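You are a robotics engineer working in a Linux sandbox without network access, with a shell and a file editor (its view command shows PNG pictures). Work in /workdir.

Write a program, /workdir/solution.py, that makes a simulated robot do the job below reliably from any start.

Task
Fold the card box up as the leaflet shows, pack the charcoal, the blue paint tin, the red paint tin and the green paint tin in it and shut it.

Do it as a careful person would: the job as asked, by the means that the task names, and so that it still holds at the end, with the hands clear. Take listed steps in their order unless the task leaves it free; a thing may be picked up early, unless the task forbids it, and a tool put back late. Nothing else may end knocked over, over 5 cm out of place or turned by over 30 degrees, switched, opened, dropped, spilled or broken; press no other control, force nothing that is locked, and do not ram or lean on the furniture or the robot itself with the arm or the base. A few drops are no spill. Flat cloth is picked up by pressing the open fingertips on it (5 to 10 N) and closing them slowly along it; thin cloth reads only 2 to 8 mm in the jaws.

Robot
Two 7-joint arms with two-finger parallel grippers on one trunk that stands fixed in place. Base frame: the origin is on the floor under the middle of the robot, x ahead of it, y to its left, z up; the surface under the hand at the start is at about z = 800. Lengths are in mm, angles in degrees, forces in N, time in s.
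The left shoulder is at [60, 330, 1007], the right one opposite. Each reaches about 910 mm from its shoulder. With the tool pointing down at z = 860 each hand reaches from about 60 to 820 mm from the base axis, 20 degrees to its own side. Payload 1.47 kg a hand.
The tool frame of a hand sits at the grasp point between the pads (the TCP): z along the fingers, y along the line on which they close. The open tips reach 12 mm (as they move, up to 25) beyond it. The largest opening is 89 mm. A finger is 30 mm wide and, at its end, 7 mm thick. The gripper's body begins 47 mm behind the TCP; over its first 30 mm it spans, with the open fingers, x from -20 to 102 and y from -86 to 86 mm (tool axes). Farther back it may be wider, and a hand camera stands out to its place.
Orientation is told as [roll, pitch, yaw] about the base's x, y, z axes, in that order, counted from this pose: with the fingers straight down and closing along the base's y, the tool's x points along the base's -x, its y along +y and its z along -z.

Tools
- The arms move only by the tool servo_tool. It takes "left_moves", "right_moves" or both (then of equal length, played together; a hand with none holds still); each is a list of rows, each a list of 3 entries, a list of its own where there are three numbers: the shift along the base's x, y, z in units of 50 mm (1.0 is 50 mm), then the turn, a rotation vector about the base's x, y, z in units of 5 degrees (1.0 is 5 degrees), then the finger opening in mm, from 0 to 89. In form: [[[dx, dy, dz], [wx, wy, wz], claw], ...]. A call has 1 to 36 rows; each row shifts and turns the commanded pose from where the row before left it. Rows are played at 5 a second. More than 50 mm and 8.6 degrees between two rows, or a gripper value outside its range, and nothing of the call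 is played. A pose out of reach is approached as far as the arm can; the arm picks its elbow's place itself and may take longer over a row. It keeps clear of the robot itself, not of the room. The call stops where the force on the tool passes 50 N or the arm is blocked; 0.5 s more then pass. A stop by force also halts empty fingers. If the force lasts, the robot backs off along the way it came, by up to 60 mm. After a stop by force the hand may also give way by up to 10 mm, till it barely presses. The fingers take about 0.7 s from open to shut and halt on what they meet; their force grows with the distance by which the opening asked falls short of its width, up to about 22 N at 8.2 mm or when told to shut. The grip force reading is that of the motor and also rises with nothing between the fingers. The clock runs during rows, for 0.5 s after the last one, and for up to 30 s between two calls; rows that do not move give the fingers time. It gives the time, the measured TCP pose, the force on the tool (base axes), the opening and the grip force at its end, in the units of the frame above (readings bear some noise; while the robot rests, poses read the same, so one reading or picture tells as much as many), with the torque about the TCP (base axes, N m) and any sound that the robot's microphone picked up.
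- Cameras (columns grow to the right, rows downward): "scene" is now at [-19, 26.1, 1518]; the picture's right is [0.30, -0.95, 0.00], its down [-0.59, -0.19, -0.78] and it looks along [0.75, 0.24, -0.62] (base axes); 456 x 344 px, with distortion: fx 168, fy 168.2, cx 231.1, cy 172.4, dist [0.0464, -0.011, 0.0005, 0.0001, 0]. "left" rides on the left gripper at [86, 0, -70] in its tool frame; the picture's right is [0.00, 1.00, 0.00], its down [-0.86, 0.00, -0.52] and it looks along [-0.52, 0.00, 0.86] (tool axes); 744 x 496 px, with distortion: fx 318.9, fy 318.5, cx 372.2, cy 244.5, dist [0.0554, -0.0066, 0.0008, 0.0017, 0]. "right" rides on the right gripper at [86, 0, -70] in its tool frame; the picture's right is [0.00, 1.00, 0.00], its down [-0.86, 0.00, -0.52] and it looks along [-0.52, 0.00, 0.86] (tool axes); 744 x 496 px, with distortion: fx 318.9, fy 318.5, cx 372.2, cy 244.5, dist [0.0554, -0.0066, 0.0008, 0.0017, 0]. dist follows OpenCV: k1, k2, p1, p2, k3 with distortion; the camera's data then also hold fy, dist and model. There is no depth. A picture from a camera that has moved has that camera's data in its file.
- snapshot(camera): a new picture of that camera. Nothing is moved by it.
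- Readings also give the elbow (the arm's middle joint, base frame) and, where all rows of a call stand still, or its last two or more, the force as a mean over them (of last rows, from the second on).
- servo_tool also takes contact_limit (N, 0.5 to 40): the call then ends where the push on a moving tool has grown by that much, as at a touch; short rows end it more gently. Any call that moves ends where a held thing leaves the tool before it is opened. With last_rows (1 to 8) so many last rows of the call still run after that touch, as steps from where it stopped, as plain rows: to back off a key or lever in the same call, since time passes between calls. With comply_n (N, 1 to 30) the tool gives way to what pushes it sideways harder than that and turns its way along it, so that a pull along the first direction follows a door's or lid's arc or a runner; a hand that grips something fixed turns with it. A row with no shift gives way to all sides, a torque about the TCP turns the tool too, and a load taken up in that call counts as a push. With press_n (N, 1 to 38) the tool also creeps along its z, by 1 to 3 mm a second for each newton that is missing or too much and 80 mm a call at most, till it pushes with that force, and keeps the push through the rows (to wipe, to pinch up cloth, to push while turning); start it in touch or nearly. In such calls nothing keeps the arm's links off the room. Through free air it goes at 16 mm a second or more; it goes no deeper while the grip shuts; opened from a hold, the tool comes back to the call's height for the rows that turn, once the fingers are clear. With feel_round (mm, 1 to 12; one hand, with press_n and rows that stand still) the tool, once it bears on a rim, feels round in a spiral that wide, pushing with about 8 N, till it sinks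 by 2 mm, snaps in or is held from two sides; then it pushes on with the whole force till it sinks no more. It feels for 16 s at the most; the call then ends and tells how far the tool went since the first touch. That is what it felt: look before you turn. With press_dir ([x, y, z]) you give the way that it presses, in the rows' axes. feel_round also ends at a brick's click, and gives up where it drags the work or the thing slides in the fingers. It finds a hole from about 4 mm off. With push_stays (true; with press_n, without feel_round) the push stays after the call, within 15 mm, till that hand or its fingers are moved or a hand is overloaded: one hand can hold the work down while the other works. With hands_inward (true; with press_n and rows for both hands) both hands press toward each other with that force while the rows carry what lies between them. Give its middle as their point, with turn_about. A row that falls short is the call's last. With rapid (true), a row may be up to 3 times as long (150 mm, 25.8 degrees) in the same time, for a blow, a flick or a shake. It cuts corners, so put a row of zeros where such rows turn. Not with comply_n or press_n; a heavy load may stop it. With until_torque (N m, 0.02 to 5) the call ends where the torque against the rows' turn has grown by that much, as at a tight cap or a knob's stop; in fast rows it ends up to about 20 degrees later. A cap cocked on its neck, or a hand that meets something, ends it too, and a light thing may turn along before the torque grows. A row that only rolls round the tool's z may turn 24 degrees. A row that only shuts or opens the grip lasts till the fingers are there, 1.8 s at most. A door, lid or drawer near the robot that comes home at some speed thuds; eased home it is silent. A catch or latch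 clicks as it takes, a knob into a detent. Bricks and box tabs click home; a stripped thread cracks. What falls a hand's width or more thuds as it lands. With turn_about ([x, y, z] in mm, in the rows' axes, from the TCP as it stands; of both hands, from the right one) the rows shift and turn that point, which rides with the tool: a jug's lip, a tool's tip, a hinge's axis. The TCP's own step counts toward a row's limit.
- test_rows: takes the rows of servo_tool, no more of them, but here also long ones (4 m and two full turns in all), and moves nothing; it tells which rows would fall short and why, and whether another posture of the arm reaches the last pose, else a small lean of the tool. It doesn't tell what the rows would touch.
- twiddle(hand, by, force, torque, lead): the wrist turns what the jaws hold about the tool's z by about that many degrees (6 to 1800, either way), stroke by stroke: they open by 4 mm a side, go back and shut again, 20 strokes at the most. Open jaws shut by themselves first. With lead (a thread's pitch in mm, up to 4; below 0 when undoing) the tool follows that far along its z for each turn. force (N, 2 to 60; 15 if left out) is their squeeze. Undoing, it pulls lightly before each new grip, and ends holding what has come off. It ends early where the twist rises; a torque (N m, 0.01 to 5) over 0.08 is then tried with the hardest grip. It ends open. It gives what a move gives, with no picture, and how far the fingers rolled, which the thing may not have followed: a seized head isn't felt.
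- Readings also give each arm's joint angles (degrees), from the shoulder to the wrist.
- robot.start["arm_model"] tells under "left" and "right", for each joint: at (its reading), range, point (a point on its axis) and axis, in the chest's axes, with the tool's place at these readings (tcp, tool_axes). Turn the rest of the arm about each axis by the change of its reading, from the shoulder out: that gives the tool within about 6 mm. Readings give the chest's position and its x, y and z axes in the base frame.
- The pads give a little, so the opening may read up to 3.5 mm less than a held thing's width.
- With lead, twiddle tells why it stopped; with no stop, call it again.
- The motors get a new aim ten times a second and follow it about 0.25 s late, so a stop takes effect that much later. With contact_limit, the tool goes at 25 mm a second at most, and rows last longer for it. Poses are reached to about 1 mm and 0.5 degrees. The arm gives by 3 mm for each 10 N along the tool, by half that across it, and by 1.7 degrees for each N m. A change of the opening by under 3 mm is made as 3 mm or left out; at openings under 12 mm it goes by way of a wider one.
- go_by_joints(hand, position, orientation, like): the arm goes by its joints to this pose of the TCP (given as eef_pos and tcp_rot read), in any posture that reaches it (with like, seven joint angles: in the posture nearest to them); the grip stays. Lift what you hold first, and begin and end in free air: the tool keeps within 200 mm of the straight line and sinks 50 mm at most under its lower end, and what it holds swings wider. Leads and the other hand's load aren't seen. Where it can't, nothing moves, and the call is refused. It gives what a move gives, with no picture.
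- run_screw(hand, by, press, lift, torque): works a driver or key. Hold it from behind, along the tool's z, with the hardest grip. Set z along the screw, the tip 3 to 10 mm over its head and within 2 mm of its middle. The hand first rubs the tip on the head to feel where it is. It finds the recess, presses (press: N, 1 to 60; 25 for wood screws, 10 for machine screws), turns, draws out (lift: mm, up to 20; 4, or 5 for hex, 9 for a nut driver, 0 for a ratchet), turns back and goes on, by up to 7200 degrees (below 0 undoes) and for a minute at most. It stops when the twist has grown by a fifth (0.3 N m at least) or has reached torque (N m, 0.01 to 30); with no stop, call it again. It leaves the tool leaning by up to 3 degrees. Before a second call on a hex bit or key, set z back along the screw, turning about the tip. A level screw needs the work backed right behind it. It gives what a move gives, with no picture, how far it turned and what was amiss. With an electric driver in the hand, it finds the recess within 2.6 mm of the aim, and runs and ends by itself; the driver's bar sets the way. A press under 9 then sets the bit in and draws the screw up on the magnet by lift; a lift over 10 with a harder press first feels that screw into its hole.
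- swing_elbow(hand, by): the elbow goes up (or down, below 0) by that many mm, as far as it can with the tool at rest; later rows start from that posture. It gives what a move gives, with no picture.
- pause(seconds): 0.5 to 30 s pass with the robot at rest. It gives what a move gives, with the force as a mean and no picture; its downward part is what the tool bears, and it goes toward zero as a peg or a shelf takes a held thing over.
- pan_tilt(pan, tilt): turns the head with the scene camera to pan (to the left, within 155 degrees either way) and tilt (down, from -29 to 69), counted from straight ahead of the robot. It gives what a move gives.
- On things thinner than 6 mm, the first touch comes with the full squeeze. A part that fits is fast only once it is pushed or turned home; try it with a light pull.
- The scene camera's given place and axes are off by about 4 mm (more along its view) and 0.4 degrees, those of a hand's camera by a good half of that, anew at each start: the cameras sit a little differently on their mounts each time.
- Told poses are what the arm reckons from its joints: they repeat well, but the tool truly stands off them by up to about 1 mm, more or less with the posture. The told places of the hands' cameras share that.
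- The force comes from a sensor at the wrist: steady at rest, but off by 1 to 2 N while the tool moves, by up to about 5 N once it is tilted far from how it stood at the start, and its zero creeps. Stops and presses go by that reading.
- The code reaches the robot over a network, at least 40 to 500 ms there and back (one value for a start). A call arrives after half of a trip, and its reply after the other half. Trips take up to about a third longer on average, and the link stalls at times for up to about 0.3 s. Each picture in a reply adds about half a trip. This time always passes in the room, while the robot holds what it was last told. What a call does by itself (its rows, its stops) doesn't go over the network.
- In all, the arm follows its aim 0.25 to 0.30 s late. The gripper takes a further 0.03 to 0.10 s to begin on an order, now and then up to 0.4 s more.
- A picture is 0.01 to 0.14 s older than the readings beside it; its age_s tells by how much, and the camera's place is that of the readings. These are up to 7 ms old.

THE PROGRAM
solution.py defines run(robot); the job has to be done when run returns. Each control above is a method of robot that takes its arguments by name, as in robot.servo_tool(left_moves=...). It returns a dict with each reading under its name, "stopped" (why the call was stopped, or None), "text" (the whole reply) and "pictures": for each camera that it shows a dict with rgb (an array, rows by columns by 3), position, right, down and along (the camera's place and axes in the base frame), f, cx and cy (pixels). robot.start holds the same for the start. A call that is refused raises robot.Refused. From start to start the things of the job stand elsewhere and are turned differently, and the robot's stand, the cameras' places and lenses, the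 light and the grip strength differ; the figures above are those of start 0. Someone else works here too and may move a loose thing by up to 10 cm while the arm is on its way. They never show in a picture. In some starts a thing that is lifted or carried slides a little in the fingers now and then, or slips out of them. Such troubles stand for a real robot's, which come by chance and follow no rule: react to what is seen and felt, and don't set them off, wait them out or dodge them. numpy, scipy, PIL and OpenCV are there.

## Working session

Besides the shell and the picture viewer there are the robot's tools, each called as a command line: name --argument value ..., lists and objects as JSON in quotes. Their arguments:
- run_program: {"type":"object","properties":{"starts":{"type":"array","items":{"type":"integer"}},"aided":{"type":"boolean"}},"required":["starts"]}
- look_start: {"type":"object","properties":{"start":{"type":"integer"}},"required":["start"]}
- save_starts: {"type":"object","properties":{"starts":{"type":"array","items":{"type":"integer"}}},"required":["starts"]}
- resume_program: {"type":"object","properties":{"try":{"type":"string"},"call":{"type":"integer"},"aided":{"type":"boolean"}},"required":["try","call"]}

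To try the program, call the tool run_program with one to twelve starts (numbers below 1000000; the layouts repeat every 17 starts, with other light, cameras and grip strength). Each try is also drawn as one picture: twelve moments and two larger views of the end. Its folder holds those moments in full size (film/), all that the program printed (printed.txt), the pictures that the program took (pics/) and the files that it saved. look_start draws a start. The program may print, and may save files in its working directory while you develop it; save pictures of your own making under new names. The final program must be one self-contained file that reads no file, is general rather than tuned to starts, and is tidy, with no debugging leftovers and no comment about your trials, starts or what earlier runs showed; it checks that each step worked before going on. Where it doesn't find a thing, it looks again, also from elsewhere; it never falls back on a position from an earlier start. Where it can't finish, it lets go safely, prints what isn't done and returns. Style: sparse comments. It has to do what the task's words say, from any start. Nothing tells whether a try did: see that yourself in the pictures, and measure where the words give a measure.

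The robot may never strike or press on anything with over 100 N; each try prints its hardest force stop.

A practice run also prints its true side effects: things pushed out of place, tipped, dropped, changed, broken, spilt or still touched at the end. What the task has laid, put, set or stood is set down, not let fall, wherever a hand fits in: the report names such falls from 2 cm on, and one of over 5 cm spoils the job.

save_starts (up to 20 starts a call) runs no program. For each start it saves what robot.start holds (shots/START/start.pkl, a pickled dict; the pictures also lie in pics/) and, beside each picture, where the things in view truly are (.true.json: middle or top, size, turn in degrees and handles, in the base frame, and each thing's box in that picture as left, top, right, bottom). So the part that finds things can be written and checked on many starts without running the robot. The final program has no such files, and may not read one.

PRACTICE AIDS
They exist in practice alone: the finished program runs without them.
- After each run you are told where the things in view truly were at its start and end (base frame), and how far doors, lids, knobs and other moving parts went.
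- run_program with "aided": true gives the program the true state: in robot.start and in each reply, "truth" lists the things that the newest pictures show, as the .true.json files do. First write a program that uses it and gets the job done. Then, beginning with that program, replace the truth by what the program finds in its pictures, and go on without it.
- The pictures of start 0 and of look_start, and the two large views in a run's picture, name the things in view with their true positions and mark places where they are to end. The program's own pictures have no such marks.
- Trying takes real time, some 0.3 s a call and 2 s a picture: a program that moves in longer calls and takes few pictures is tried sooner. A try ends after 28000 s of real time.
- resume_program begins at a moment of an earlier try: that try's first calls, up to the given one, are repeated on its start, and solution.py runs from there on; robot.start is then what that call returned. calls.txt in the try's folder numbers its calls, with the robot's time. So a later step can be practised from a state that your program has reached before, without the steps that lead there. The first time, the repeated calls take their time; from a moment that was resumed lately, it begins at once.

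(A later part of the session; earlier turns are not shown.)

```bash
cd /workdir; mkdir -p dev; python3 -c "
import json,pickle,numpy as np,cv2
for s in range(17):
    th={}
    for c in ['scene','left','right']:
        for t in json.load(open(f'shots/{s}/pics/000_{c}.true.json'))['things']:
            th.setdefault(t['name'],t)
    d=pickle.load(open(f'shots/{s}/start.pkl','rb'))
    print(s,d['left_eef_pos'],d['right_eef_pos'],d['chest position'],d['head pan, tilt'])
    for n,t in th.items():
        if 'tube' in n: continue
        print('    ',n,t.get('centre',t.get('top')),t.get('size'),t.get('yaw'),t.get('pivot',''),t.get('axis',''))
"
```

```text
0 [390.3, 248.3, 1070.7] [413.8, -517.8, 1033.5] [0.1, 0.0, 1007.1] [17.5, 38.4]
     card box [488.0, 346.0, 801.0] [183.0, 163.0, 3.0] -11.0  
     charcoal [700.0, -52.0, 819.0] [110.0, 36.0, 20.0] 57.0  
     card box inside [488.0, 348.0, 803.0] [156.0, 126.0] -11.0  
     blue paint tin [518.0, 38.0, 819.0] [48.0, 48.0, 21.0] 44.0  
     red paint tin [610.0, 57.0, 819.0] [48.0, 48.0, 21.0] 59.0  
     green paint tin [618.0, -36.0, 819.0] [48.0, 48.0, 21.0] 74.0  
     card box left front ear [353.0, 264.0, 801.0] None None [357.0, 292.0, 801.0] [-0.98, 0.19, 0.0]
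     card box front wall [467.0, 241.0, 801.0] None None [472.0, 266.0, 801.0] [-0.98, 0.19, 0.0]
     card box wall top [462.0, 213.0, 801.0] None None [463.0, 216.0, 801.0] [-0.98, 0.19, 0.0]
     card box inner wall [456.0, 185.0, 801.0] None None [461.0, 210.0, 801.0] [-0.98, 0.19, 0.0]
     card box left side [373.0, 369.0, 801.0] None None [398.0, 364.0, 801.0] [0.19, 0.98, 0.0]
1 [376.2, 111.0, 1100.2] [408.4, -217.4, 1045.1] [0.1, 0.3, 1007.1] [6.7, 49.1]
     card box [581.0, 206.0, 801.0] [183.0, 163.0, 3.0] -36.0  
     charcoal [666.0, -78.0, 819.0] [110.0, 36.0, 20.0] -170.0  
     card box inside [582.0, 208.0, 803.0] [156.0, 126.0] -36.0  
     blue paint tin [725.0, -272.0, 819.0] [48.0, 48.0, 21.0] 177.0  
     red paint tin [648.0, -219.0, 819.0] [48.0, 48.0, 21.0] -168.0  
     green paint tin [710.0, -149.0, 819.0] [48.0, 48.0, 21.0] -153.0  
     card box left front ear [423.0, 189.0, 801.0] None None [439.0, 213.0, 801.0] [-0.8, 0.59, 0.0]
     card box inner wall [483.0, 74.0, 801.0] None None [498.0, 94.0, 801.0] [-0.8, 0.59, 0.0]
     card box wall top [500.0, 97.0, 801.0] None None [502.0, 99.0, 801.0] [-0.8, 0.59, 0.0]
     card box front wall [517.0, 120.0, 801.0] None None [532.0, 141.0, 801.0] [-0.8, 0.59, 0.0]
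     card box left side [486.0, 276.0, 801.0] None None [507.0, 260.0, 801.0] [0.59, 0.8, 0.0]
     goods board [678.0, -177.0, 804.0] [150.0, 280.0, 9.0] -173.0  
     card box right front ear [611.0, 50.0, 801.0] None None [629.0, 73.0, 801.0] [-0.8, 0.59, 0.0]
     card box right side [675.0, 137.0, 801.0] None None [654.0, 152.0, 801.0] [-0.59, -0.8, 0.0]
     card box left back ear [550.0, 362.0, 801.0] None None [532.0, 339.0, 801.0] [0.8, -0.59, 0.0]
     card box back wall [644.0, 293.0, 801.0] None None [629.0, 272.0, 801.0] [0.8, -0.59, 0.0]
2 [458.2, 307.4, 1091.4] [488.7, -77.0, 1063.2] [0.1, 0.1, 1007.0] [15.2, 50.7]
     card box [548.0, 306.0, 801.0] [183.0, 163.0, 3.0] 18.0  
     charcoal [481.0, -64.0, 819.0] [110.0, 36.0, 20.0] -102.0  
     card box inside [547.0, 308.0, 803.0] [156.0, 126.0] 18.0  
     blue paint tin [684.0, -81.0, 819.0] [48.0, 48.0, 21.0] -115.0  
     red paint tin [606.0, -133.0, 819.0] [48.0, 48.0, 21.0] -100.0  
     green paint tin [564.0, -50.0, 819.0] [48.0, 48.0, 21.0] -85.0  
     goods board [578.0, -90.0, 804.0] [150.0, 280.0, 9.0] -105.0  
     card box left side [436.0, 270.0, 801.0] None None [461.0, 278.0, 801.0] [-0.31, 0.95, 0.0]
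     card box left back ear [403.0, 371.0, 801.0] None None [411.0, 344.0, 801.0] [0.95, 0.31, 0.0]
     card box back wall [514.0, 408.0, 801.0] None None [522.0, 384.0, 801.0] [0.95, 0.31, 0.0]
     card box left front ear [470.0, 168.0, 801.0] None None [460.0, 195.0, 801.0] [-0.95, -0.31, 0.0]
     card box front wall [581.0, 204.0, 801.0] None None [573.0, 229.0, 801.0] [-0.95, -0.31, 0.0]
     card box left lid wing [380.0, 475.0, 801.0] None None [400.0, 478.0, 801.0] [-0.31, 0.95, 0.0]
     card box wall top [590.0, 177.0, 801.0] None None [589.0, 180.0, 801.0] [-0.95, -0.31, 0.0]
     card box lid [482.0, 505.0, 801.0] None None [506.0, 432.0, 801.0] [0.95, 0.31, 0.0]
     card box right side [659.0, 343.0, 801.0] None None [634.0, 335.0, 801.0] [0.31, -0.95, 0.0]
3 [360.4, 152.6, 1140.4] [361.8, -149.5, 1100.1] [-0.2, -0.1, 1006.8] [5.4, 36.2]
     card box [604.0, 293.0, 801.0] [183.0, 163.0, 3.0] 170.0  
     charcoal [566.0, -135.0, 819.0] [110.0, 36.0, 20.0] -86.0  
     card box inside [604.0, 292.0, 803.0] [156.0, 126.0] 170.0  
     blue paint tin [766.0, -97.0, 819.0] [48.0, 48.0, 21.0] -99.0  
     red paint tin [704.0, -168.0, 819.0] [48.0, 48.0, 21.0] -84.0  
     green paint tin [642.0, -99.0, 819.0] [48.0, 48.0, 21.0] -69.0  
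     card box right lid wing [462.0, 103.0, 801.0] None None [482.0, 103.0, 801.0] [0.17, 0.98, 0.0]
     card box right back ear [471.0, 209.0, 801.0] None None [475.0, 237.0, 801.0] [-0.98, 0.17, 0.0]
     card box lid flap [551.0, -9.0, 801.0] None None [555.0, 12.0, 801.0] [-0.98, 0.17, 0.0]
     card box right side [489.0, 314.0, 801.0] None None [514.0, 309.0, 801.0] [0.17, 0.98, 0.0]
     card box lid [568.0, 87.0, 801.0] None None [581.0, 163.0, 801.0] [-0.98, 0.17, 0.0]
     card box back wall [586.0, 188.0, 801.0] None None [590.0, 213.0, 801.0] [-0.98, 0.17, 0.0]
     goods board [666.0, -134.0, 804.0] [150.0, 280.0, 9.0] -89.0  
4 [383.9, 77.6, 1074.7] [389.7, -249.9, 1070.4] [-0.1, 0.0, 1007.0] [-6.6, 50.6]
     card box [537.0, 149.0, 801.0] [183.0, 163.0, 3.0] 8.0  
     charcoal [409.0, -273.0, 819.0] [110.0, 36.0, 20.0] -89.0  
     card box inside [536.0, 151.0, 803.0] [156.0, 126.0] 8.0  
     blue paint tin [610.0, -244.0, 819.0] [48.0, 48.0, 21.0] -102.0  
     red paint tin [546.0, -312.0, 819.0] [48.0, 48.0, 21.0] -87.0  
     green paint tin [486.0, -240.0, 819.0] [48.0, 48.0, 21.0] -72.0  
     card box left side [421.0, 133.0, 801.0] None None [446.0, 137.0, 801.0] [-0.14, 0.99, 0.0]
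     card box left front ear [436.0, 27.0, 801.0] None None [431.0, 56.0, 801.0] [-0.99, -0.14, 0.0]
     goods board [509.0, -276.0, 804.0] [150.0, 280.0, 9.0] -92.0  
     card box left back ear [406.0, 239.0, 801.0] None None [409.0, 211.0, 801.0] [0.99, 0.14, 0.0]
     card box front wall [552.0, 43.0, 801.0] None None [548.0, 69.0, 801.0] [-0.99, -0.14, 0.0]
     card box wall top [556.0, 15.0, 801.0] None None [555.0, 18.0, 801.0] [-0.99, -0.14, 0.0]
     card box inner wall [560.0, -14.0, 801.0] None None [556.0, 11.0, 801.0] [-0.99, -0.14, 0.0]
     card box back wall [522.0, 256.0, 801.0] None None [525.0, 230.0, 801.0] [0.99, 0.14, 0.0]
     card box left lid wing [402.0, 345.0, 801.0] None None [422.0, 345.0, 801.0] [-0.14, 0.99, 0.0]
     card box right side [653.0, 166.0, 801.0] None None [627.0, 162.0, 801.0] [0.14, -0.99, 0.0]
5 [361.4, 148.9, 1114.5] [410.7, -213.3, 1088.5] [0.1, -0.1, 1007.0] [0.6, 52.4]
     card box [488.0, 195.0, 801.0] [183.0, 163.0, 3.0] -1.0  
     charcoal [533.0, -293.0, 819.0] [110.0, 36.0, 20.0] -12.0  
     card box inside [488.0, 197.0, 803.0] [156.0, 126.0] -1.0  
     blue paint tin [551.0, -91.0, 819.0] [48.0, 48.0, 21.0] -25.0  
     red paint tin [602.0, -169.0, 819.0] [48.0, 48.0, 21.0] -10.0  
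     green paint tin [519.0, -211.0, 819.0] [48.0, 48.0, 21.0] 5.0  
     card box left side [371.0, 198.0, 801.0] None None [397.0, 197.0, 801.0] [0.02, 1.0, 0.0]
     card box left front ear [368.0, 90.0, 801.0] None None [368.0, 120.0, 801.0] [-1.0, 0.02, 0.0]
     goods board [559.0, -197.0, 804.0] [150.0, 280.0, 9.0] -15.0  
     card box front wall [485.0, 88.0, 801.0] None None [486.0, 113.0, 801.0] [-1.0, 0.02, 0.0]
     card box wall top [485.0, 59.0, 801.0] None None [485.0, 62.0, 801.0] [-1.0, 0.02, 0.0]
     card box left back ear [374.0, 305.0, 801.0] None None [372.0, 276.0, 801.0] [1.0, -0.02, 0.0]
     card box inner wall [484.0, 31.0, 801.0] None None [485.0, 56.0, 801.0] [-1.0, 0.02, 0.0]
     card box back wall [491.0, 302.0, 801.0] None None [490.0, 277.0, 801.0] [1.0, -0.02, 0.0]
     card box right side [605.0, 192.0, 801.0] None None [579.0, 193.0, 801.0] [-0.02, -1.0, 0.0]
     card box right front ear [602.0, 85.0, 801.0] None None [604.0, 114.0, 801.0] [-1.0, 0.02, 0.0]
6 [390.6, 28.9, 1059.4] [349.8, -352.8, 1140.4] [0.1, -0.2, 1006.9] [-9.5, 52.7]
     card box [486.0, 112.0, 801.0] [183.0, 163.0, 3.0] 13.0  
     charcoal [415.0, -265.0, 819.0] [110.0, 36.0, 20.0] -107.0  
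     card box inside [485.0, 113.0, 803.0] [156.0, 126.0] 13.0  
     blue paint tin [615.0, -300.0, 819.0] [48.0, 48.0, 21.0] -120.0  
     red paint tin [533.0, -345.0, 819.0] [48.0, 48.0, 21.0] -105.0  
     green paint tin [499.0, -258.0, 819.0] [48.0, 48.0, 21.0] -90.0  
     card box left front ear [396.0, -20.0, 801.0] None None [389.0, 9.0, 801.0] [-0.97, -0.23, 0.0]
     card box left side [371.0, 85.0, 801.0] None None [396.0, 91.0, 801.0] [-0.23, 0.97, 0.0]
     card box front wall [510.0, 7.0, 801.0] None None [504.0, 32.0, 801.0] [-0.97, -0.23, 0.0]
     card box wall top [516.0, -21.0, 801.0] None None [516.0, -18.0, 801.0] [-0.97, -0.23, 0.0]
     card box inner wall [523.0, -49.0, 801.0] None None [517.0, -24.0, 801.0] [-0.97, -0.23, 0.0]
     card box left back ear [347.0, 189.0, 801.0] None None [353.0, 161.0, 801.0] [0.97, 0.23, 0.0]
     card box back wall [461.0, 216.0, 801.0] None None [467.0, 191.0, 801.0] [0.97, 0.23, 0.0]
     card box right front ear [624.0, 34.0, 801.0] None None [618.0, 62.0, 801.0] [-0.97, -0.23, 0.0]
     card box right side [600.0, 138.0, 801.0] None None [575.0, 132.0, 801.0] [0.23, -0.97, 0.0]
     card box left lid wing [333.0, 294.0, 801.0] None None [353.0, 296.0, 801.0] [-0.23, 0.97, 0.0]
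7 [363.5, 144.6, 1109.2] [421.2, -191.4, 1068.6] [-0.1, 0.1, 1007.0] [-4.8, 57.0]
     card box [478.0, 206.0, 801.0] [183.0, 163.0, 3.0] -5.0  
     charcoal [447.0, -234.0, 819.0] [110.0, 36.0, 20.0] 3.0  
     card box inside [478.0, 208.0, 803.0] [156.0, 126.0] -5.0  
     blue paint tin [411.0, -34.0, 819.0] [48.0, 48.0, 21.0] -10.0  
     red paint tin [481.0, -96.0, 819.0] [48.0, 48.0, 21.0] 5.0  
     green paint tin [412.0, -158.0, 819.0] [48.0, 48.0, 21.0] 20.0  
     goods board [446.0, -134.0, 804.0] [150.0, 280.0, 9.0] 0.0  
     card box left front ear [351.0, 110.0, 801.0] None None [353.0, 139.0, 801.0] [-1.0, 0.09, 0.0]
     card box left side [361.0, 217.0, 801.0] None None [386.0, 215.0, 801.0] [0.09, 1.0, 0.0]
     card box front wall [468.0, 100.0, 801.0] None None [470.0, 125.0, 801.0] [-1.0, 0.09, 0.0]
     rinsing jar [620.0, -320.0, 850.0] [80.0, 76.0, 100.0] 90.0  
     card box wall top [465.0, 71.0, 801.0] None None [466.0, 74.0, 801.0] [-1.0, 0.09, 0.0]
     card box inner wall [463.0, 43.0, 801.0] None None [465.0, 68.0, 801.0] [-1.0, 0.09, 0.0]
     card box left back ear [371.0, 323.0, 801.0] None None [367.0, 295.0, 801.0] [1.0, -0.09, 0.0]
     card box back wall [487.0, 313.0, 801.0] None None [485.0, 288.0, 801.0] [1.0, -0.09, 0.0]
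     card box right front ear [584.0, 89.0, 801.0] None None [588.0, 118.0, 801.0] [-1.0, 0.09, 0.0]
8 [367.9, 133.1, 1123.4] [432.9, -164.0, 1041.7] [-0.0, -0.0, 1007.0] [12.2, 48.5]
     card box [563.0, 252.0, 801.0] [183.0, 163.0, 3.0] 26.0  
     charcoal [708.0, -10.0, 819.0] [110.0, 36.0, 20.0] 134.0  
     card box inside [563.0, 253.0, 803.0] [156.0, 126.0] 26.0  
     blue paint tin [581.0, -168.0, 819.0] [48.0, 48.0, 21.0] 121.0  
     red paint tin [581.0, -74.0, 819.0] [48.0, 48.0, 21.0] 136.0  
     green paint tin [674.0, -86.0, 819.0] [48.0, 48.0, 21.0] 151.0  
     goods board [633.0, -76.0, 804.0] [150.0, 280.0, 9.0] 131.0  
     card box left side [458.0, 200.0, 801.0] None None [481.0, 211.0, 801.0] [-0.44, 0.9, 0.0]
     card box left front ear [506.0, 104.0, 801.0] None None [492.0, 130.0, 801.0] [-0.9, -0.44, 0.0]
     card box left back ear [411.0, 296.0, 801.0] None None [423.0, 270.0, 801.0] [0.9, 0.44, 0.0]
     rinsing jar [720.0, -320.0, 850.0] [80.0, 76.0, 100.0] 90.0  
     card box front wall [611.0, 156.0, 801.0] None None [600.0, 179.0, 801.0] [-0.9, -0.44, 0.0]
     card box wall top [624.0, 130.0, 801.0] None None [622.0, 133.0, 801.0] [-0.9, -0.44, 0.0]
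     card box inner wall [636.0, 104.0, 801.0] None None [625.0, 127.0, 801.0] [-0.9, -0.44, 0.0]
     card box back wall [516.0, 348.0, 801.0] None None [527.0, 325.0, 801.0] [0.9, 0.44, 0.0]
9 [374.1, 114.3, 1141.4] [392.2, -245.0, 1114.0] [-0.0, -0.1, 1007.0] [-7.2, 49.7]
     card box [588.0, 171.0, 801.0] [183.0, 163.0, 3.0] 10.0  
     charcoal [653.0, -161.0, 819.0] [110.0, 36.0, 20.0] 162.0  
     card box inside [588.0, 173.0, 803.0] [156.0, 126.0] 10.0  
     blue paint tin [612.0, -360.0, 819.0] [48.0, 48.0, 21.0] 149.0  
     red paint tin [570.0, -277.0, 819.0] [48.0, 48.0, 21.0] 164.0  
     green paint tin [657.0, -245.0, 819.0] [48.0, 48.0, 21.0] 179.0  
     card box left side [473.0, 150.0, 801.0] None None [498.0, 155.0, 801.0] [-0.18, 0.98, 0.0]
     card box left front ear [492.0, 44.0, 801.0] None None [486.0, 73.0, 801.0] [-0.98, -0.18, 0.0]
     card box left back ear [454.0, 255.0, 801.0] None None [459.0, 227.0, 801.0] [0.98, 0.18, 0.0]
     goods board [616.0, -254.0, 804.0] [150.0, 280.0, 9.0] 159.0  
     card box front wall [607.0, 65.0, 801.0] None None [603.0, 91.0, 801.0] [-0.98, -0.18, 0.0]
     card box wall top [613.0, 37.0, 801.0] None None [612.0, 40.0, 801.0] [-0.98, -0.18, 0.0]
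     card box back wall [570.0, 276.0, 801.0] None None [574.0, 251.0, 801.0] [0.98, 0.18, 0.0]
     card box left lid wing [446.0, 361.0, 801.0] None None [466.0, 362.0, 801.0] [-0.18, 0.98, 0.0]
     card box inner wall [618.0, 9.0, 801.0] None None [613.0, 34.0, 801.0] [-0.98, -0.18, 0.0]
10 [317.4, 37.8, 1142.9] [410.0, -328.1, 1074.1] [0.1, 0.0, 1006.8] [-11.5, 47.9]
     card box [665.0, 99.0, 801.0] [183.0, 163.0, 3.0] 27.0  
     charcoal [672.0, -372.0, 819.0] [110.0, 36.0, 20.0] 2.0  
     card box inside [664.0, 100.0, 803.0] [156.0, 126.0] 27.0  
     blue paint tin [642.0, -171.0, 819.0] [48.0, 48.0, 21.0] -11.0  
     red paint tin [711.0, -235.0, 819.0] [48.0, 48.0, 21.0] 4.0  
     green paint tin [639.0, -295.0, 819.0] [48.0, 48.0, 21.0] 19.0  
     goods board [675.0, -272.0, 804.0] [150.0, 280.0, 9.0] -1.0  
     card box left back ear [512.0, 140.0, 801.0] None None [524.0, 115.0, 801.0] [0.89, 0.46, 0.0]
     card box left side [560.0, 45.0, 801.0] None None [583.0, 57.0, 801.0] [-0.46, 0.89, 0.0]
     card box left lid wing [473.0, 239.0, 801.0] None None [492.0, 245.0, 801.0] [-0.46, 0.89, 0.0]
     card box left front ear [610.0, -50.0, 801.0] None None [596.0, -24.0, 801.0] [-0.89, -0.46, 0.0]
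11 [381.6, 88.8, 1068.4] [413.3, -270.4, 1138.7] [0.0, -0.0, 1007.0] [-1.6, 46.8]
     card box [640.0, 146.0, 801.0] [183.0, 163.0, 3.0] 12.0  
     charcoal [560.0, -334.0, 819.0] [110.0, 36.0, 20.0] -18.0  
     card box inside [639.0, 147.0, 803.0] [156.0, 126.0] 12.0  
     blue paint tin [600.0, -135.0, 819.0] [48.0, 48.0, 21.0] -31.0  
     red paint tin [643.0, -219.0, 819.0] [48.0, 48.0, 21.0] -16.0  
     green paint tin [555.0, -251.0, 819.0] [48.0, 48.0, 21.0] -1.0  
     card box left side [525.0, 121.0, 801.0] None None [550.0, 127.0, 801.0] [-0.21, 0.98, 0.0]
     card box left front ear [548.0, 16.0, 801.0] None None [541.0, 45.0, 801.0] [-0.98, -0.21, 0.0]
     card box left back ear [503.0, 226.0, 801.0] None None [508.0, 198.0, 801.0] [0.98, 0.21, 0.0]
     card box left lid wing [491.0, 331.0, 801.0] None None [511.0, 332.0, 801.0] [-0.21, 0.98, 0.0]
     goods board [596.0, -241.0, 804.0] [150.0, 280.0, 9.0] -21.0  
     card box front wall [662.0, 41.0, 801.0] None None [657.0, 66.0, 801.0] [-0.98, -0.21, 0.0]
     card box back wall [617.0, 251.0, 801.0] None None [623.0, 226.0, 801.0] [0.98, 0.21, 0.0]
     card box wall top [668.0, 13.0, 801.0] None None [667.0, 16.0, 801.0] [-0.98, -0.21, 0.0]
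     card box inner wall [674.0, -15.0, 801.0] None None [669.0, 9.0, 801.0] [-0.98, -0.21, 0.0]
     card box lid [596.0, 350.0, 801.0] None None [612.0, 275.0, 801.0] [0.98, 0.21, 0.0]
12 [361.8, 149.3, 1101.0] [372.2, -122.1, 1137.4] [-0.0, -0.0, 1007.0] [0.4, 53.5]
     card box [502.0, 250.0, 801.0] [183.0, 163.0, 3.0] -9.0  
     charcoal [517.0, -26.0, 819.0] [110.0, 36.0, 20.0] 161.0  
     card box inside [502.0, 252.0, 803.0] [156.0, 126.0] -9.0  
     blue paint tin [476.0, -225.0, 819.0] [48.0, 48.0, 21.0] 148.0  
     red paint tin [433.0, -141.0, 819.0] [48.0, 48.0, 21.0] 163.0  
     green paint tin [521.0, -109.0, 819.0] [48.0, 48.0, 21.0] 178.0  
     card box left front ear [370.0, 161.0, 801.0] None None [374.0, 190.0, 801.0] [-0.99, 0.15, 0.0]
     card box left side [386.0, 268.0, 801.0] None None [412.0, 264.0, 801.0] [0.15, 0.99, 0.0]
     card box front wall [486.0, 144.0, 801.0] None None [490.0, 169.0, 801.0] [-0.99, 0.15, 0.0]
     card box wall top [482.0, 115.0, 801.0] None None [482.0, 119.0, 801.0] [-0.99, 0.15, 0.0]
     card box inner wall [477.0, 87.0, 801.0] None None [481.0, 112.0, 801.0] [-0.99, 0.15, 0.0]
     goods board [480.0, -119.0, 804.0] [150.0, 280.0, 9.0] 158.0  
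     card box left back ear [403.0, 373.0, 801.0] None None [398.0, 345.0, 801.0] [0.99, -0.15, 0.0]
     card box right front ear [602.0, 126.0, 801.0] None None [607.0, 155.0, 801.0] [-0.99, 0.15, 0.0]
     card box back wall [518.0, 356.0, 801.0] None None [515.0, 331.0, 801.0] [0.99, -0.15, 0.0]
     card box right side [618.0, 232.0, 801.0] None None [593.0, 236.0, 801.0] [-0.15, -0.99, 0.0]
13 [361.2, 150.8, 1132.3] [441.5, -139.6, 1059.5] [0.1, -0.0, 1007.0] [12.0, 47.0]
     card box [584.0, 289.0, 801.0] [183.0, 163.0, 3.0] 13.0  
     charcoal [689.0, 17.0, 819.0] [110.0, 36.0, 20.0] 164.0  
     card box inside [584.0, 291.0, 803.0] [156.0, 126.0] 13.0  
     blue paint tin [656.0, -183.0, 819.0] [48.0, 48.0, 21.0] 151.0  
     red paint tin [610.0, -102.0, 819.0] [48.0, 48.0, 21.0] 166.0  
     green paint tin [697.0, -66.0, 819.0] [48.0, 48.0, 21.0] -179.0  
     goods board [656.0, -77.0, 804.0] [150.0, 280.0, 9.0] 161.0  
     card box left front ear [496.0, 157.0, 801.0] None None [488.0, 185.0, 801.0] [-0.97, -0.23, 0.0]
     card box left side [470.0, 262.0, 801.0] None None [495.0, 268.0, 801.0] [-0.23, 0.97, 0.0]
     card box left back ear [446.0, 365.0, 801.0] None None [452.0, 338.0, 801.0] [0.97, 0.23, 0.0]
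     card box inner wall [623.0, 129.0, 801.0] None None [617.0, 153.0, 801.0] [-0.97, -0.23, 0.0]
     card box front wall [609.0, 185.0, 801.0] None None [603.0, 210.0, 801.0] [-0.97, -0.23, 0.0]
     card box wall top [616.0, 156.0, 801.0] None None [615.0, 160.0, 801.0] [-0.97, -0.23, 0.0]
     rinsing jar [770.0, -320.0, 850.0] [80.0, 76.0, 100.0] 90.0  
14 [432.1, 165.0, 1064.4] [353.9, -167.8, 1141.9] [0.3, 0.1, 1007.1] [9.9, 48.5]
     card box [544.0, 253.0, 801.0] [183.0, 163.0, 3.0] -15.0  
     charcoal [702.0, 4.0, 819.0] [110.0, 36.0, 20.0] 137.0  
     card box inside [544.0, 254.0, 803.0] [156.0, 126.0] -15.0  
     blue paint tin [583.0, -160.0, 819.0] [48.0, 48.0, 21.0] 124.0  
     red paint tin [578.0, -67.0, 819.0] [48.0, 48.0, 21.0] 139.0  
     green paint tin [672.0, -74.0, 819.0] [48.0, 48.0, 21.0] 154.0  
     card box left front ear [402.0, 180.0, 801.0] None None [410.0, 209.0, 801.0] [-0.96, 0.27, 0.0]
     card box front wall [515.0, 149.0, 801.0] None None [522.0, 174.0, 801.0] [-0.96, 0.27, 0.0]
     card box wall top [508.0, 122.0, 801.0] None None [509.0, 125.0, 801.0] [-0.96, 0.27, 0.0]
     card box inner wall [500.0, 94.0, 801.0] None None [507.0, 118.0, 801.0] [-0.96, 0.27, 0.0]
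     card box left side [431.0, 284.0, 801.0] None None [456.0, 277.0, 801.0] [0.27, 0.96, 0.0]
     card box right front ear [628.0, 118.0, 801.0] None None [637.0, 146.0, 801.0] [-0.96, 0.27, 0.0]
     card box left back ear [460.0, 387.0, 801.0] None None [451.0, 360.0, 801.0] [0.96, -0.27, 0.0]
     card box right side [657.0, 222.0, 801.0] None None [632.0, 228.0, 801.0] [-0.27, -0.96, 0.0]
     card box back wall [572.0, 356.0, 801.0] None None [566.0, 331.0, 801.0] [0.96, -0.27, 0.0]
     card box right back ear [685.0, 325.0, 801.0] None None [678.0, 297.0, 801.0] [0.96, -0.27, 0.0]
15 [429.4, 173.8, 1077.7] [415.2, -204.3, 1065.0] [0.1, -0.0, 1006.9] [5.2, 49.7]
     card box [546.0, 226.0, 801.0] [183.0, 163.0, 3.0] 16.0  
     charcoal [538.0, -242.0, 819.0] [110.0, 36.0, 20.0] -1.0  
     card box inside [545.0, 228.0, 803.0] [156.0, 126.0] 16.0  
     blue paint tin [518.0, -40.0, 819.0] [48.0, 48.0, 21.0] -14.0  
     red paint tin [583.0, -107.0, 819.0] [48.0, 48.0, 21.0] 1.0  
     green paint tin [509.0, -164.0, 819.0] [48.0, 48.0, 21.0] 16.0  
     card box left side [433.0, 193.0, 801.0] None None [458.0, 201.0, 801.0] [-0.28, 0.96, 0.0]
     card box left front ear [464.0, 90.0, 801.0] None None [455.0, 118.0, 801.0] [-0.96, -0.28, 0.0]
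     goods board [546.0, -143.0, 804.0] [150.0, 280.0, 9.0] -4.0  
     card box left back ear [403.0, 296.0, 801.0] None None [411.0, 268.0, 801.0] [0.96, 0.28, 0.0]
     card box front wall [576.0, 124.0, 801.0] None None [569.0, 148.0, 801.0] [-0.96, -0.28, 0.0]
     card box wall top [584.0, 96.0, 801.0] None None [583.0, 99.0, 801.0] [-0.96, -0.28, 0.0]
     card box back wall [515.0, 329.0, 801.0] None None [523.0, 305.0, 801.0] [0.96, 0.28, 0.0]
     card box inner wall [592.0, 69.0, 801.0] None None [585.0, 93.0, 801.0] [-0.96, -0.28, 0.0]
     card box left lid wing [383.0, 400.0, 801.0] None None [403.0, 403.0, 801.0] [-0.28, 0.96, 0.0]
     card box right side [658.0, 260.0, 801.0] None None [633.0, 252.0, 801.0] [0.28, -0.96, 0.0]
16 [395.9, 287.9, 1096.5] [384.4, -76.4, 1104.3] [-0.1, -0.2, 1007.1] [10.6, 48.9]
     card box [609.0, 304.0, 801.0] [183.0, 163.0, 3.0] -41.0  
     charcoal [487.0, -5.0, 819.0] [110.0, 36.0, 20.0] -106.0  
     card box inside [610.0, 305.0, 803.0] [156.0, 126.0] -41.0  
     blue paint tin [688.0, -36.0, 819.0] [48.0, 48.0, 21.0] -119.0  
     red paint tin [607.0, -82.0, 819.0] [48.0, 48.0, 21.0] -104.0  
     green paint tin [570.0, 4.0, 819.0] [48.0, 48.0, 21.0] -89.0  
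     card box left front ear [450.0, 300.0, 801.0] None None [468.0, 322.0, 801.0] [-0.76, 0.66, 0.0]
     card box inner wall [501.0, 180.0, 801.0] None None [517.0, 199.0, 801.0] [-0.76, 0.66, 0.0]
     card box wall top [519.0, 201.0, 801.0] None None [522.0, 204.0, 801.0] [-0.76, 0.66, 0.0]
     card box left side [520.0, 381.0, 801.0] None None [540.0, 364.0, 801.0] [0.66, 0.76, 0.0]
     card box front wall [538.0, 223.0, 801.0] None None [555.0, 243.0, 801.0] [-0.76, 0.66, 0.0]
     goods board [582.0, -37.0, 804.0] [150.0, 280.0, 9.0] -109.0  
     card box left back ear [590.0, 461.0, 801.0] None None [571.0, 440.0, 801.0] [0.76, -0.66, 0.0]
     card box right front ear [627.0, 146.0, 801.0] None None [646.0, 168.0, 801.0] [-0.76, 0.66, 0.0]
     card box back wall [679.0, 385.0, 801.0] None None [662.0, 366.0, 801.0] [0.76, -0.66, 0.0]
     card box right side [697.0, 227.0, 801.0] None None [678.0, 244.0, 801.0] [-0.66, -0.76, 0.0]
```

```bash
cd /workdir; python3 -c "
import pickle,numpy as np,cv2
for cam,sc,n in [('scene',1.0,'a'),('left',0.62,'b')]:
    ims=[]
    for s in range(17):
        d=pickle.load(open(f'shots/{s}/start.pkl','rb'))
        im=d['pictures'][cam]['rgb'][:,:,::-1].copy()
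        im=cv2.resize(im,(456,344) if cam=='scene' else (462,308),interpolation=cv2.INTER_AREA)
        cv2.putText(im,str(s),(5,20),0,0.7,(0,0,255),2)
        ims.append(im)
    while len(ims)%9: ims.append(np.zeros_like(ims[0]))
    for k in range(2):
        cv2.imwrite(f'dev/m_{cam}{k}.png',np.vstack([np.hstack(ims[k*9+r*3:k*9+r*3+3]) for r in range(3)]))
"
```

```text
(no output)
```

View /workdir/dev/m_scene0.png

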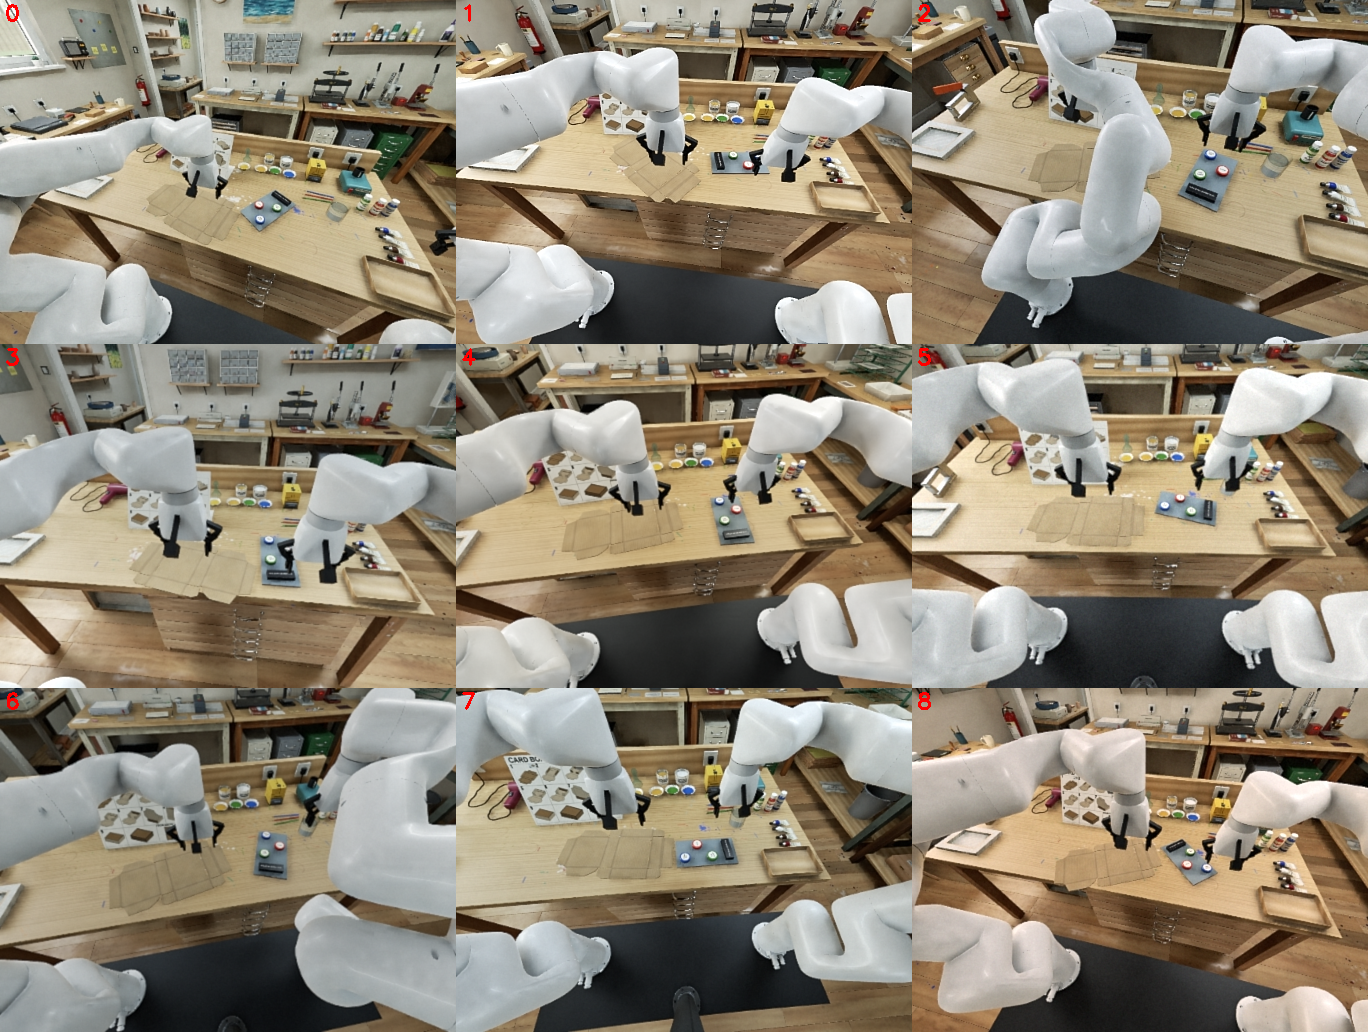

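View /workdir/dev/m_left0.png

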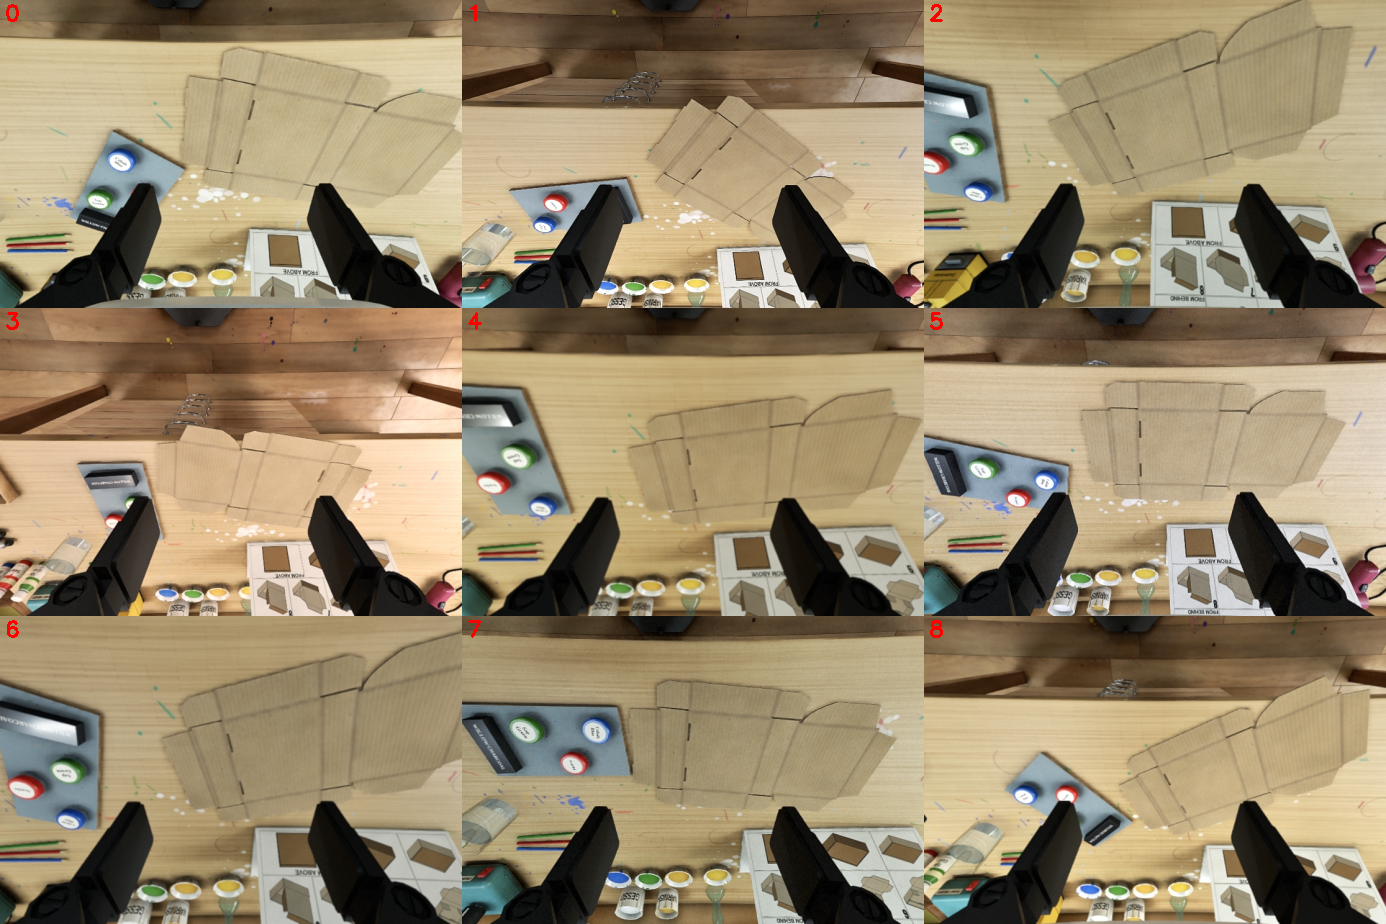

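View /workdir/dev/m_left1.png

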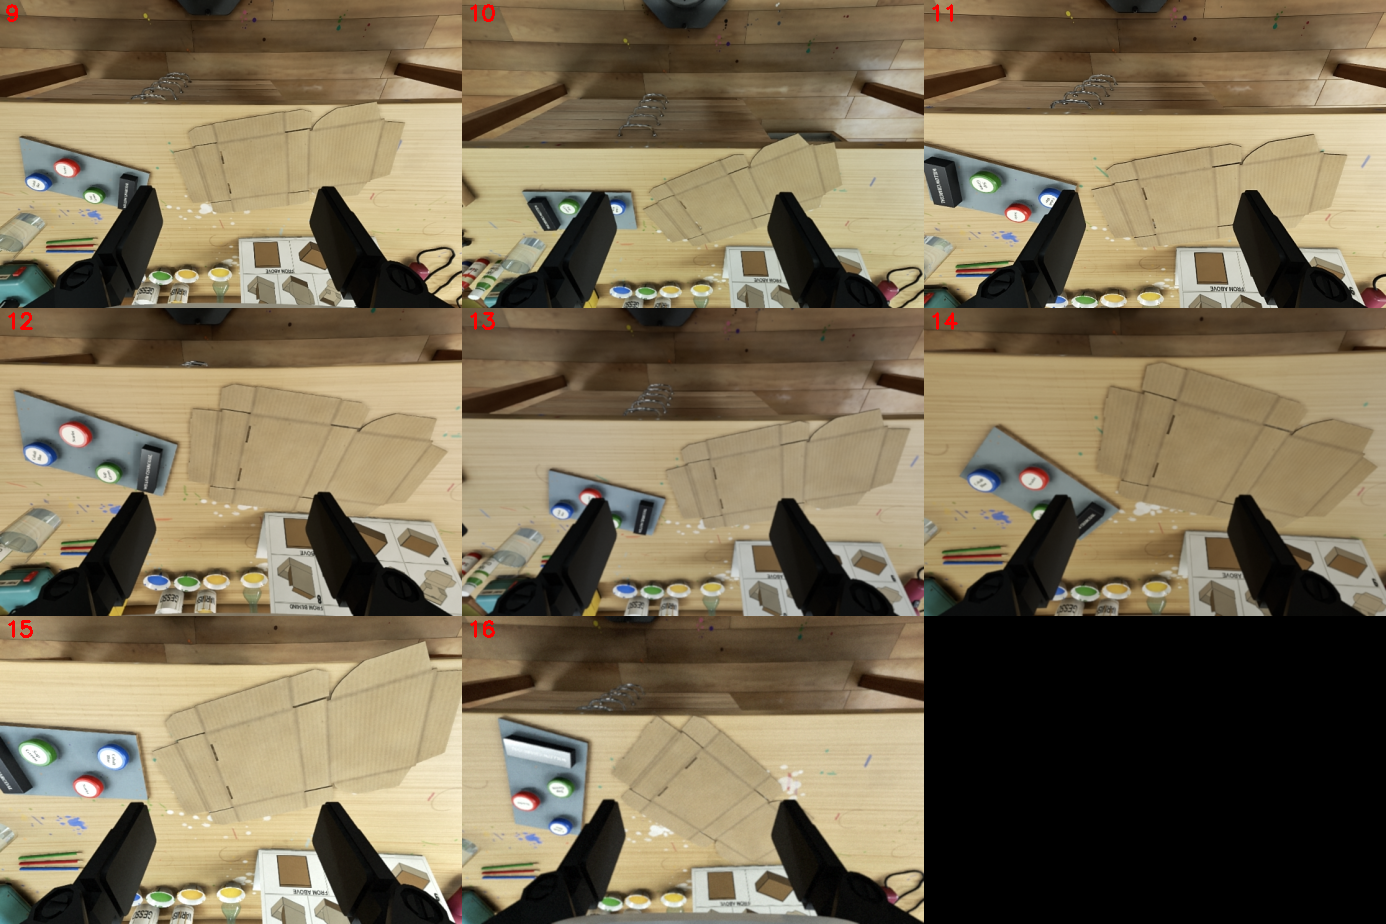

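```bash
cd /workdir; cat > solution.py <<'EOF'
import numpy as np, cv2, pickle, json
from scipy.spatial.transform import Rotation as Rot
R0=np.diag([-1.,1,-1])
def Rof(rpy): return Rot.from_euler('xyz',rpy,degrees=True).as_matrix()@R0
def run(robot):
    st={'r':robot.start}
    def pose(h):
        r=st['r']; return np.array(r[h+'_eef_pos'],float),Rof(r[h+'_tcp_rot'])
    def go(h,p,rpy,g=89):
        p0,Ra=pose(h); Rb=Rof(rpy)
        w=Rot.from_matrix(Rb@Ra.T).as_rotvec(degrees=True); d=np.array(p)-p0
        n=int(max(1,np.ceil(np.linalg.norm(d)/35),np.ceil(np.linalg.norm(w)/7)))
        rows=[[list(d/n/50),list(w/n/5),g]]*n
        st['r']=robot.servo_tool(**{h+'_moves':rows})
        print(st['r']['text']); print(list(st['r']['pictures']))
        print([t for t in st['r'].get('truth',[]) if 'tube' not in t['name']] if isinstance(st['r'].get('truth',[]),list) else st['r']['truth'])
    print(dir(robot))
    go('left',[430,330,1120],[0,15,0])
    go('left',[480,330,1050],[0,25,0])
    go('left',[480,480,1050],[0,25,0])
    go('left',[560,300,1050],[0,-20,0])
    go('left',[660,300,1000],[0,-25,0])
    go('left',[660,400,1000],[0,-25,0])
    go('left',[660,200,1000],[0,-25,0])
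    r=robot.snapshot(camera='scene'); print(r['text'])
EOF
```

```text
(no output)
```

run_program --starts '[0]' --aided true

```text
start 0: the program ran to its end; ended at 13 s after 8 calls; force stops 0; side effects: none; picture: runs/002_start0/film.png
truly, at the start (base frame, mm): card box middle [488.0, 346.0, 801.0], turned -11.0 degrees; charcoal middle [700.0, -52.0, 819.0], turned 57.0 degrees; card box inside top [488.0, 348.0, 803.0], turned -11.0 degrees; blue paint tin middle [518.0, 38.0, 819.0], turned 44.0 degrees; red paint tin middle [610.0, 57.0, 819.0], turned 59.0 degrees; green paint tin middle [618.0, -36.0, 819.0], turned 74.0 degrees; tube tray middle [410.0, -500.0, 815.0], turned 90.0 degrees; paint tube middle [506.0, -543.0, 812.0], turned 84.0 degrees; paint tube middle [554.0, -543.0, 812.0], turned 95.0 degrees; card box left front ear middle [353.0, 264.0, 801.0], turned to -0.0 degrees (shut 90.0, open 0.0); card box front wall middle [467.0, 241.0, 801.0], turned to -0.0 degrees (shut 90.0, open 0.0); card box wall top middle [462.0, 213.0, 801.0], turned to -0.0 degrees (shut 90.0, open 0.0); card box inner wall middle [456.0, 185.0, 801.0], turned to -0.0 degrees (shut 90.0, open 0.0); paint tube middle [602.0, -543.0, 812.0], turned 84.0 degrees; card box left side middle [373.0, 369.0, 801.0], turned to 0.0 degrees (shut 90.0, open 0.0); paint tube middle [650.0, -543.0, 812.0], turned 96.0 degrees
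truly, at the end (base frame, mm): card box middle [488.0, 346.0, 801.0], turned -11.0 degrees; charcoal middle [700.0, -52.0, 819.0], turned 57.0 degrees; card box inside top [488.0, 348.0, 803.0], turned -11.0 degrees; blue paint tin middle [518.0, 38.0, 819.0], turned 44.0 degrees; red paint tin middle [610.0, 57.0, 819.0], turned 59.0 degrees; green paint tin middle [618.0, -36.0, 819.0], turned 74.0 degrees; card box right front ear middle [582.0, 218.0, 801.0], turned to -0.0 degrees (shut 90.0, open 0.0); tube tray middle [410.0, -500.0, 815.0], turned 90.0 degrees; card box right side middle [603.0, 324.0, 801.0], turned to 0.0 degrees (shut 90.0, open 0.0); paint tube middle [506.0, -543.0, 812.0], turned 84.0 degrees; paint tube middle [554.0, -543.0, 812.0], turned 95.0 degrees; card box front wall middle [467.0, 241.0, 801.0], turned to -0.0 degrees (shut 90.0, open 0.0); goods board middle [620.0, 7.0, 804.0], turned 54.0 degrees; card box wall top middle [462.0, 213.0, 801.0], turned to -0.0 degrees (shut 90.0, open 0.0); card box inner wall middle [456.0, 185.0, 801.0], turned to -0.0 degrees (shut 90.0, open 0.0); paint tube middle [602.0, -543.0, 812.0], turned 84.0 degrees
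truly, parts that move: card box left front ear turns from 90 (shut) to 0 (open) degrees: -0 at the start, -0 to -0 on the way, -0 at the end; card box front wall turns from 90 (shut) to 0 (open) degrees: -0 at the start, -0 to -0 on the way, -0 at the end; card box wall top turns from 90 (shut) to 0 (open) degrees: -0 at the start, -0 to -0 on the way, -0 at the end; card box inner wall turns from 90 (shut) to 0 (open) degrees: -0 at the start, -0 to -0 on the way, -0 at the end; card box left side turns from 90 (shut) to 0 (open) degrees: 0 at the start, 0 to 0 on the way, 0 at the end; card box back wall turns from 90 (shut) to 0 (open) degrees: -0 at the start, -0 to -0 on the way, -0 at the end; card box right side turns from 90 (shut) to 0 (open) degrees: 0 at the start, 0 to 0 on the way, 0 at the end; card box left back ear turns from 90 (shut) to 0 (open) degrees: 0 at the start, 0 to 0 on the way, 0 at the end
27.2, -41.1, -94.9, 103.4, -61.8, 59.3, -130.0]
left_elbow: [220.1, 454.9, 1225.1]
right_eef_pos: [413.8, -517.8, 1033.5]
right_tcp_rot: [0.0, 0.0, 0.0]
right_ft_force: [0.1, -0.3, 0.0]
right_torque: [0.05, 0.04, 0.0]
right_grip_width: 88.9
right_gripper_force: 0.0
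right_joint angles: [-75.3, -20.8, 40.7, 121.3, 13.8, 75.2, 139.8]
right_elbow: [76.0, -257.1, 1295.0]
left joints allow a turn about the tool's z of: [50.0, -330.0]
chest position: [0.1, 0.0, 1007.1]
chest axes: [[1.0, 0.0, 0.0], [0.0, 1.0, 0.0], [0.0, 0.0, 1.0]]
head pan, tilt: [17.5, 38.4]
[]
[{'name': 'card box', 'centre': [488.0, 346.0, 801.0], 'size': [183.0, 163.0, 3.0], 'yaw': -11.0, 'tilt': 0, 'foot_top_z': [800.0, 803.0]}, {'name': 'charcoal', 'centre': [700.0, -52.0, 819.0], 'size': [110.0, 36.0, 20.0], 'yaw': 57.0, 'tilt': 0, 'foot_top_z': [809.0, 829.0]}, {'name': 'card box inside', 'top': [488.0, 348.0, 803.0], 'size': [156.0, 126.0], 'yaw': -11.0}, {'name': 'blue paint tin', 'centre': [518.0, 38.0, 819.0], 'size': [48.0, 48.0, 21.0], 'yaw': 44.0, 'tilt': 0, 'foot_top_z': [809.0, 830.0]}, {'name': 'red paint tin', 'centre': [610.0, 57.0, 819.0], 'size': [48.0, 48.0, 21.0], 'yaw': 59.0, 'tilt': 0, 'foot_top_z': [809.0, 830.0]}, {'name': 'green paint tin', 'centre': [618.0, -36.0, 819.0], 'size': [48.0, 48.0, 21.0], 'yaw': 74.0, 'tilt': 0, 'foot_top_z': [809.0, 830.0]}, {'name': 'card box right front ear', 'centre': [582.0, 218.0, 801.0], 'handles': [[574.0, 197.0, 801.0]], 'moves': 'turns', 'axis': [-0.98, 0.19, 0.0], 'pivot': [589.0, 247.0, 801.0], 'now': -0.0, 'shut_open': [90.0, 0.0]}, {'name': 'card box right side', 'centre': [603.0, 324.0, 801.0], 'moves': 'turns', 'axis': [-0.19, -0.98, 0.0], 'pivot': [578.0, 329.0, 801.0], 'now': 0.0, 'shut_open': [90.0, 0.0]}, {'name': 'goods board', 'centre': [620.0, 7.0, 804.0], 'size': [150.0, 280.0, 9.0], 'yaw': 54.0, 'tilt': 0, 'foot_top_z': [800.0, 809.0]}, {'name': 'card box front wall', 'centre': [467.0, 241.0, 801.0], 'moves': 'turns', 'axis': [-0.98, 0.19, 0.0], 'pivot': [472.0, 266.0, 801.0], 'now': -0.0,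 'shut_open': [90.0, 0.0]}, {'name': 'card box wall top', 'centre': [462.0, 213.0, 801.0], 'moves': 'turns', 'axis': [-0.98, 0.19, 0.0], 'pivot': [463.0, 216.0, 801.0], 'now': -0.0, 'shut_open': [90.0, 0.0]}, {'name': 'card box inner wall', 'centre': [456.0, 185.0, 801.0], 'handles': [[453.0, 168.0, 801.0]], 'moves': 'turns', 'axis': [-0.98, 0.19, 0.0], 'pivot': [461.0, 210.0, 801.0], 'now': -0.0, 'shut_open': [90.0, 0.0]}]
taken
```

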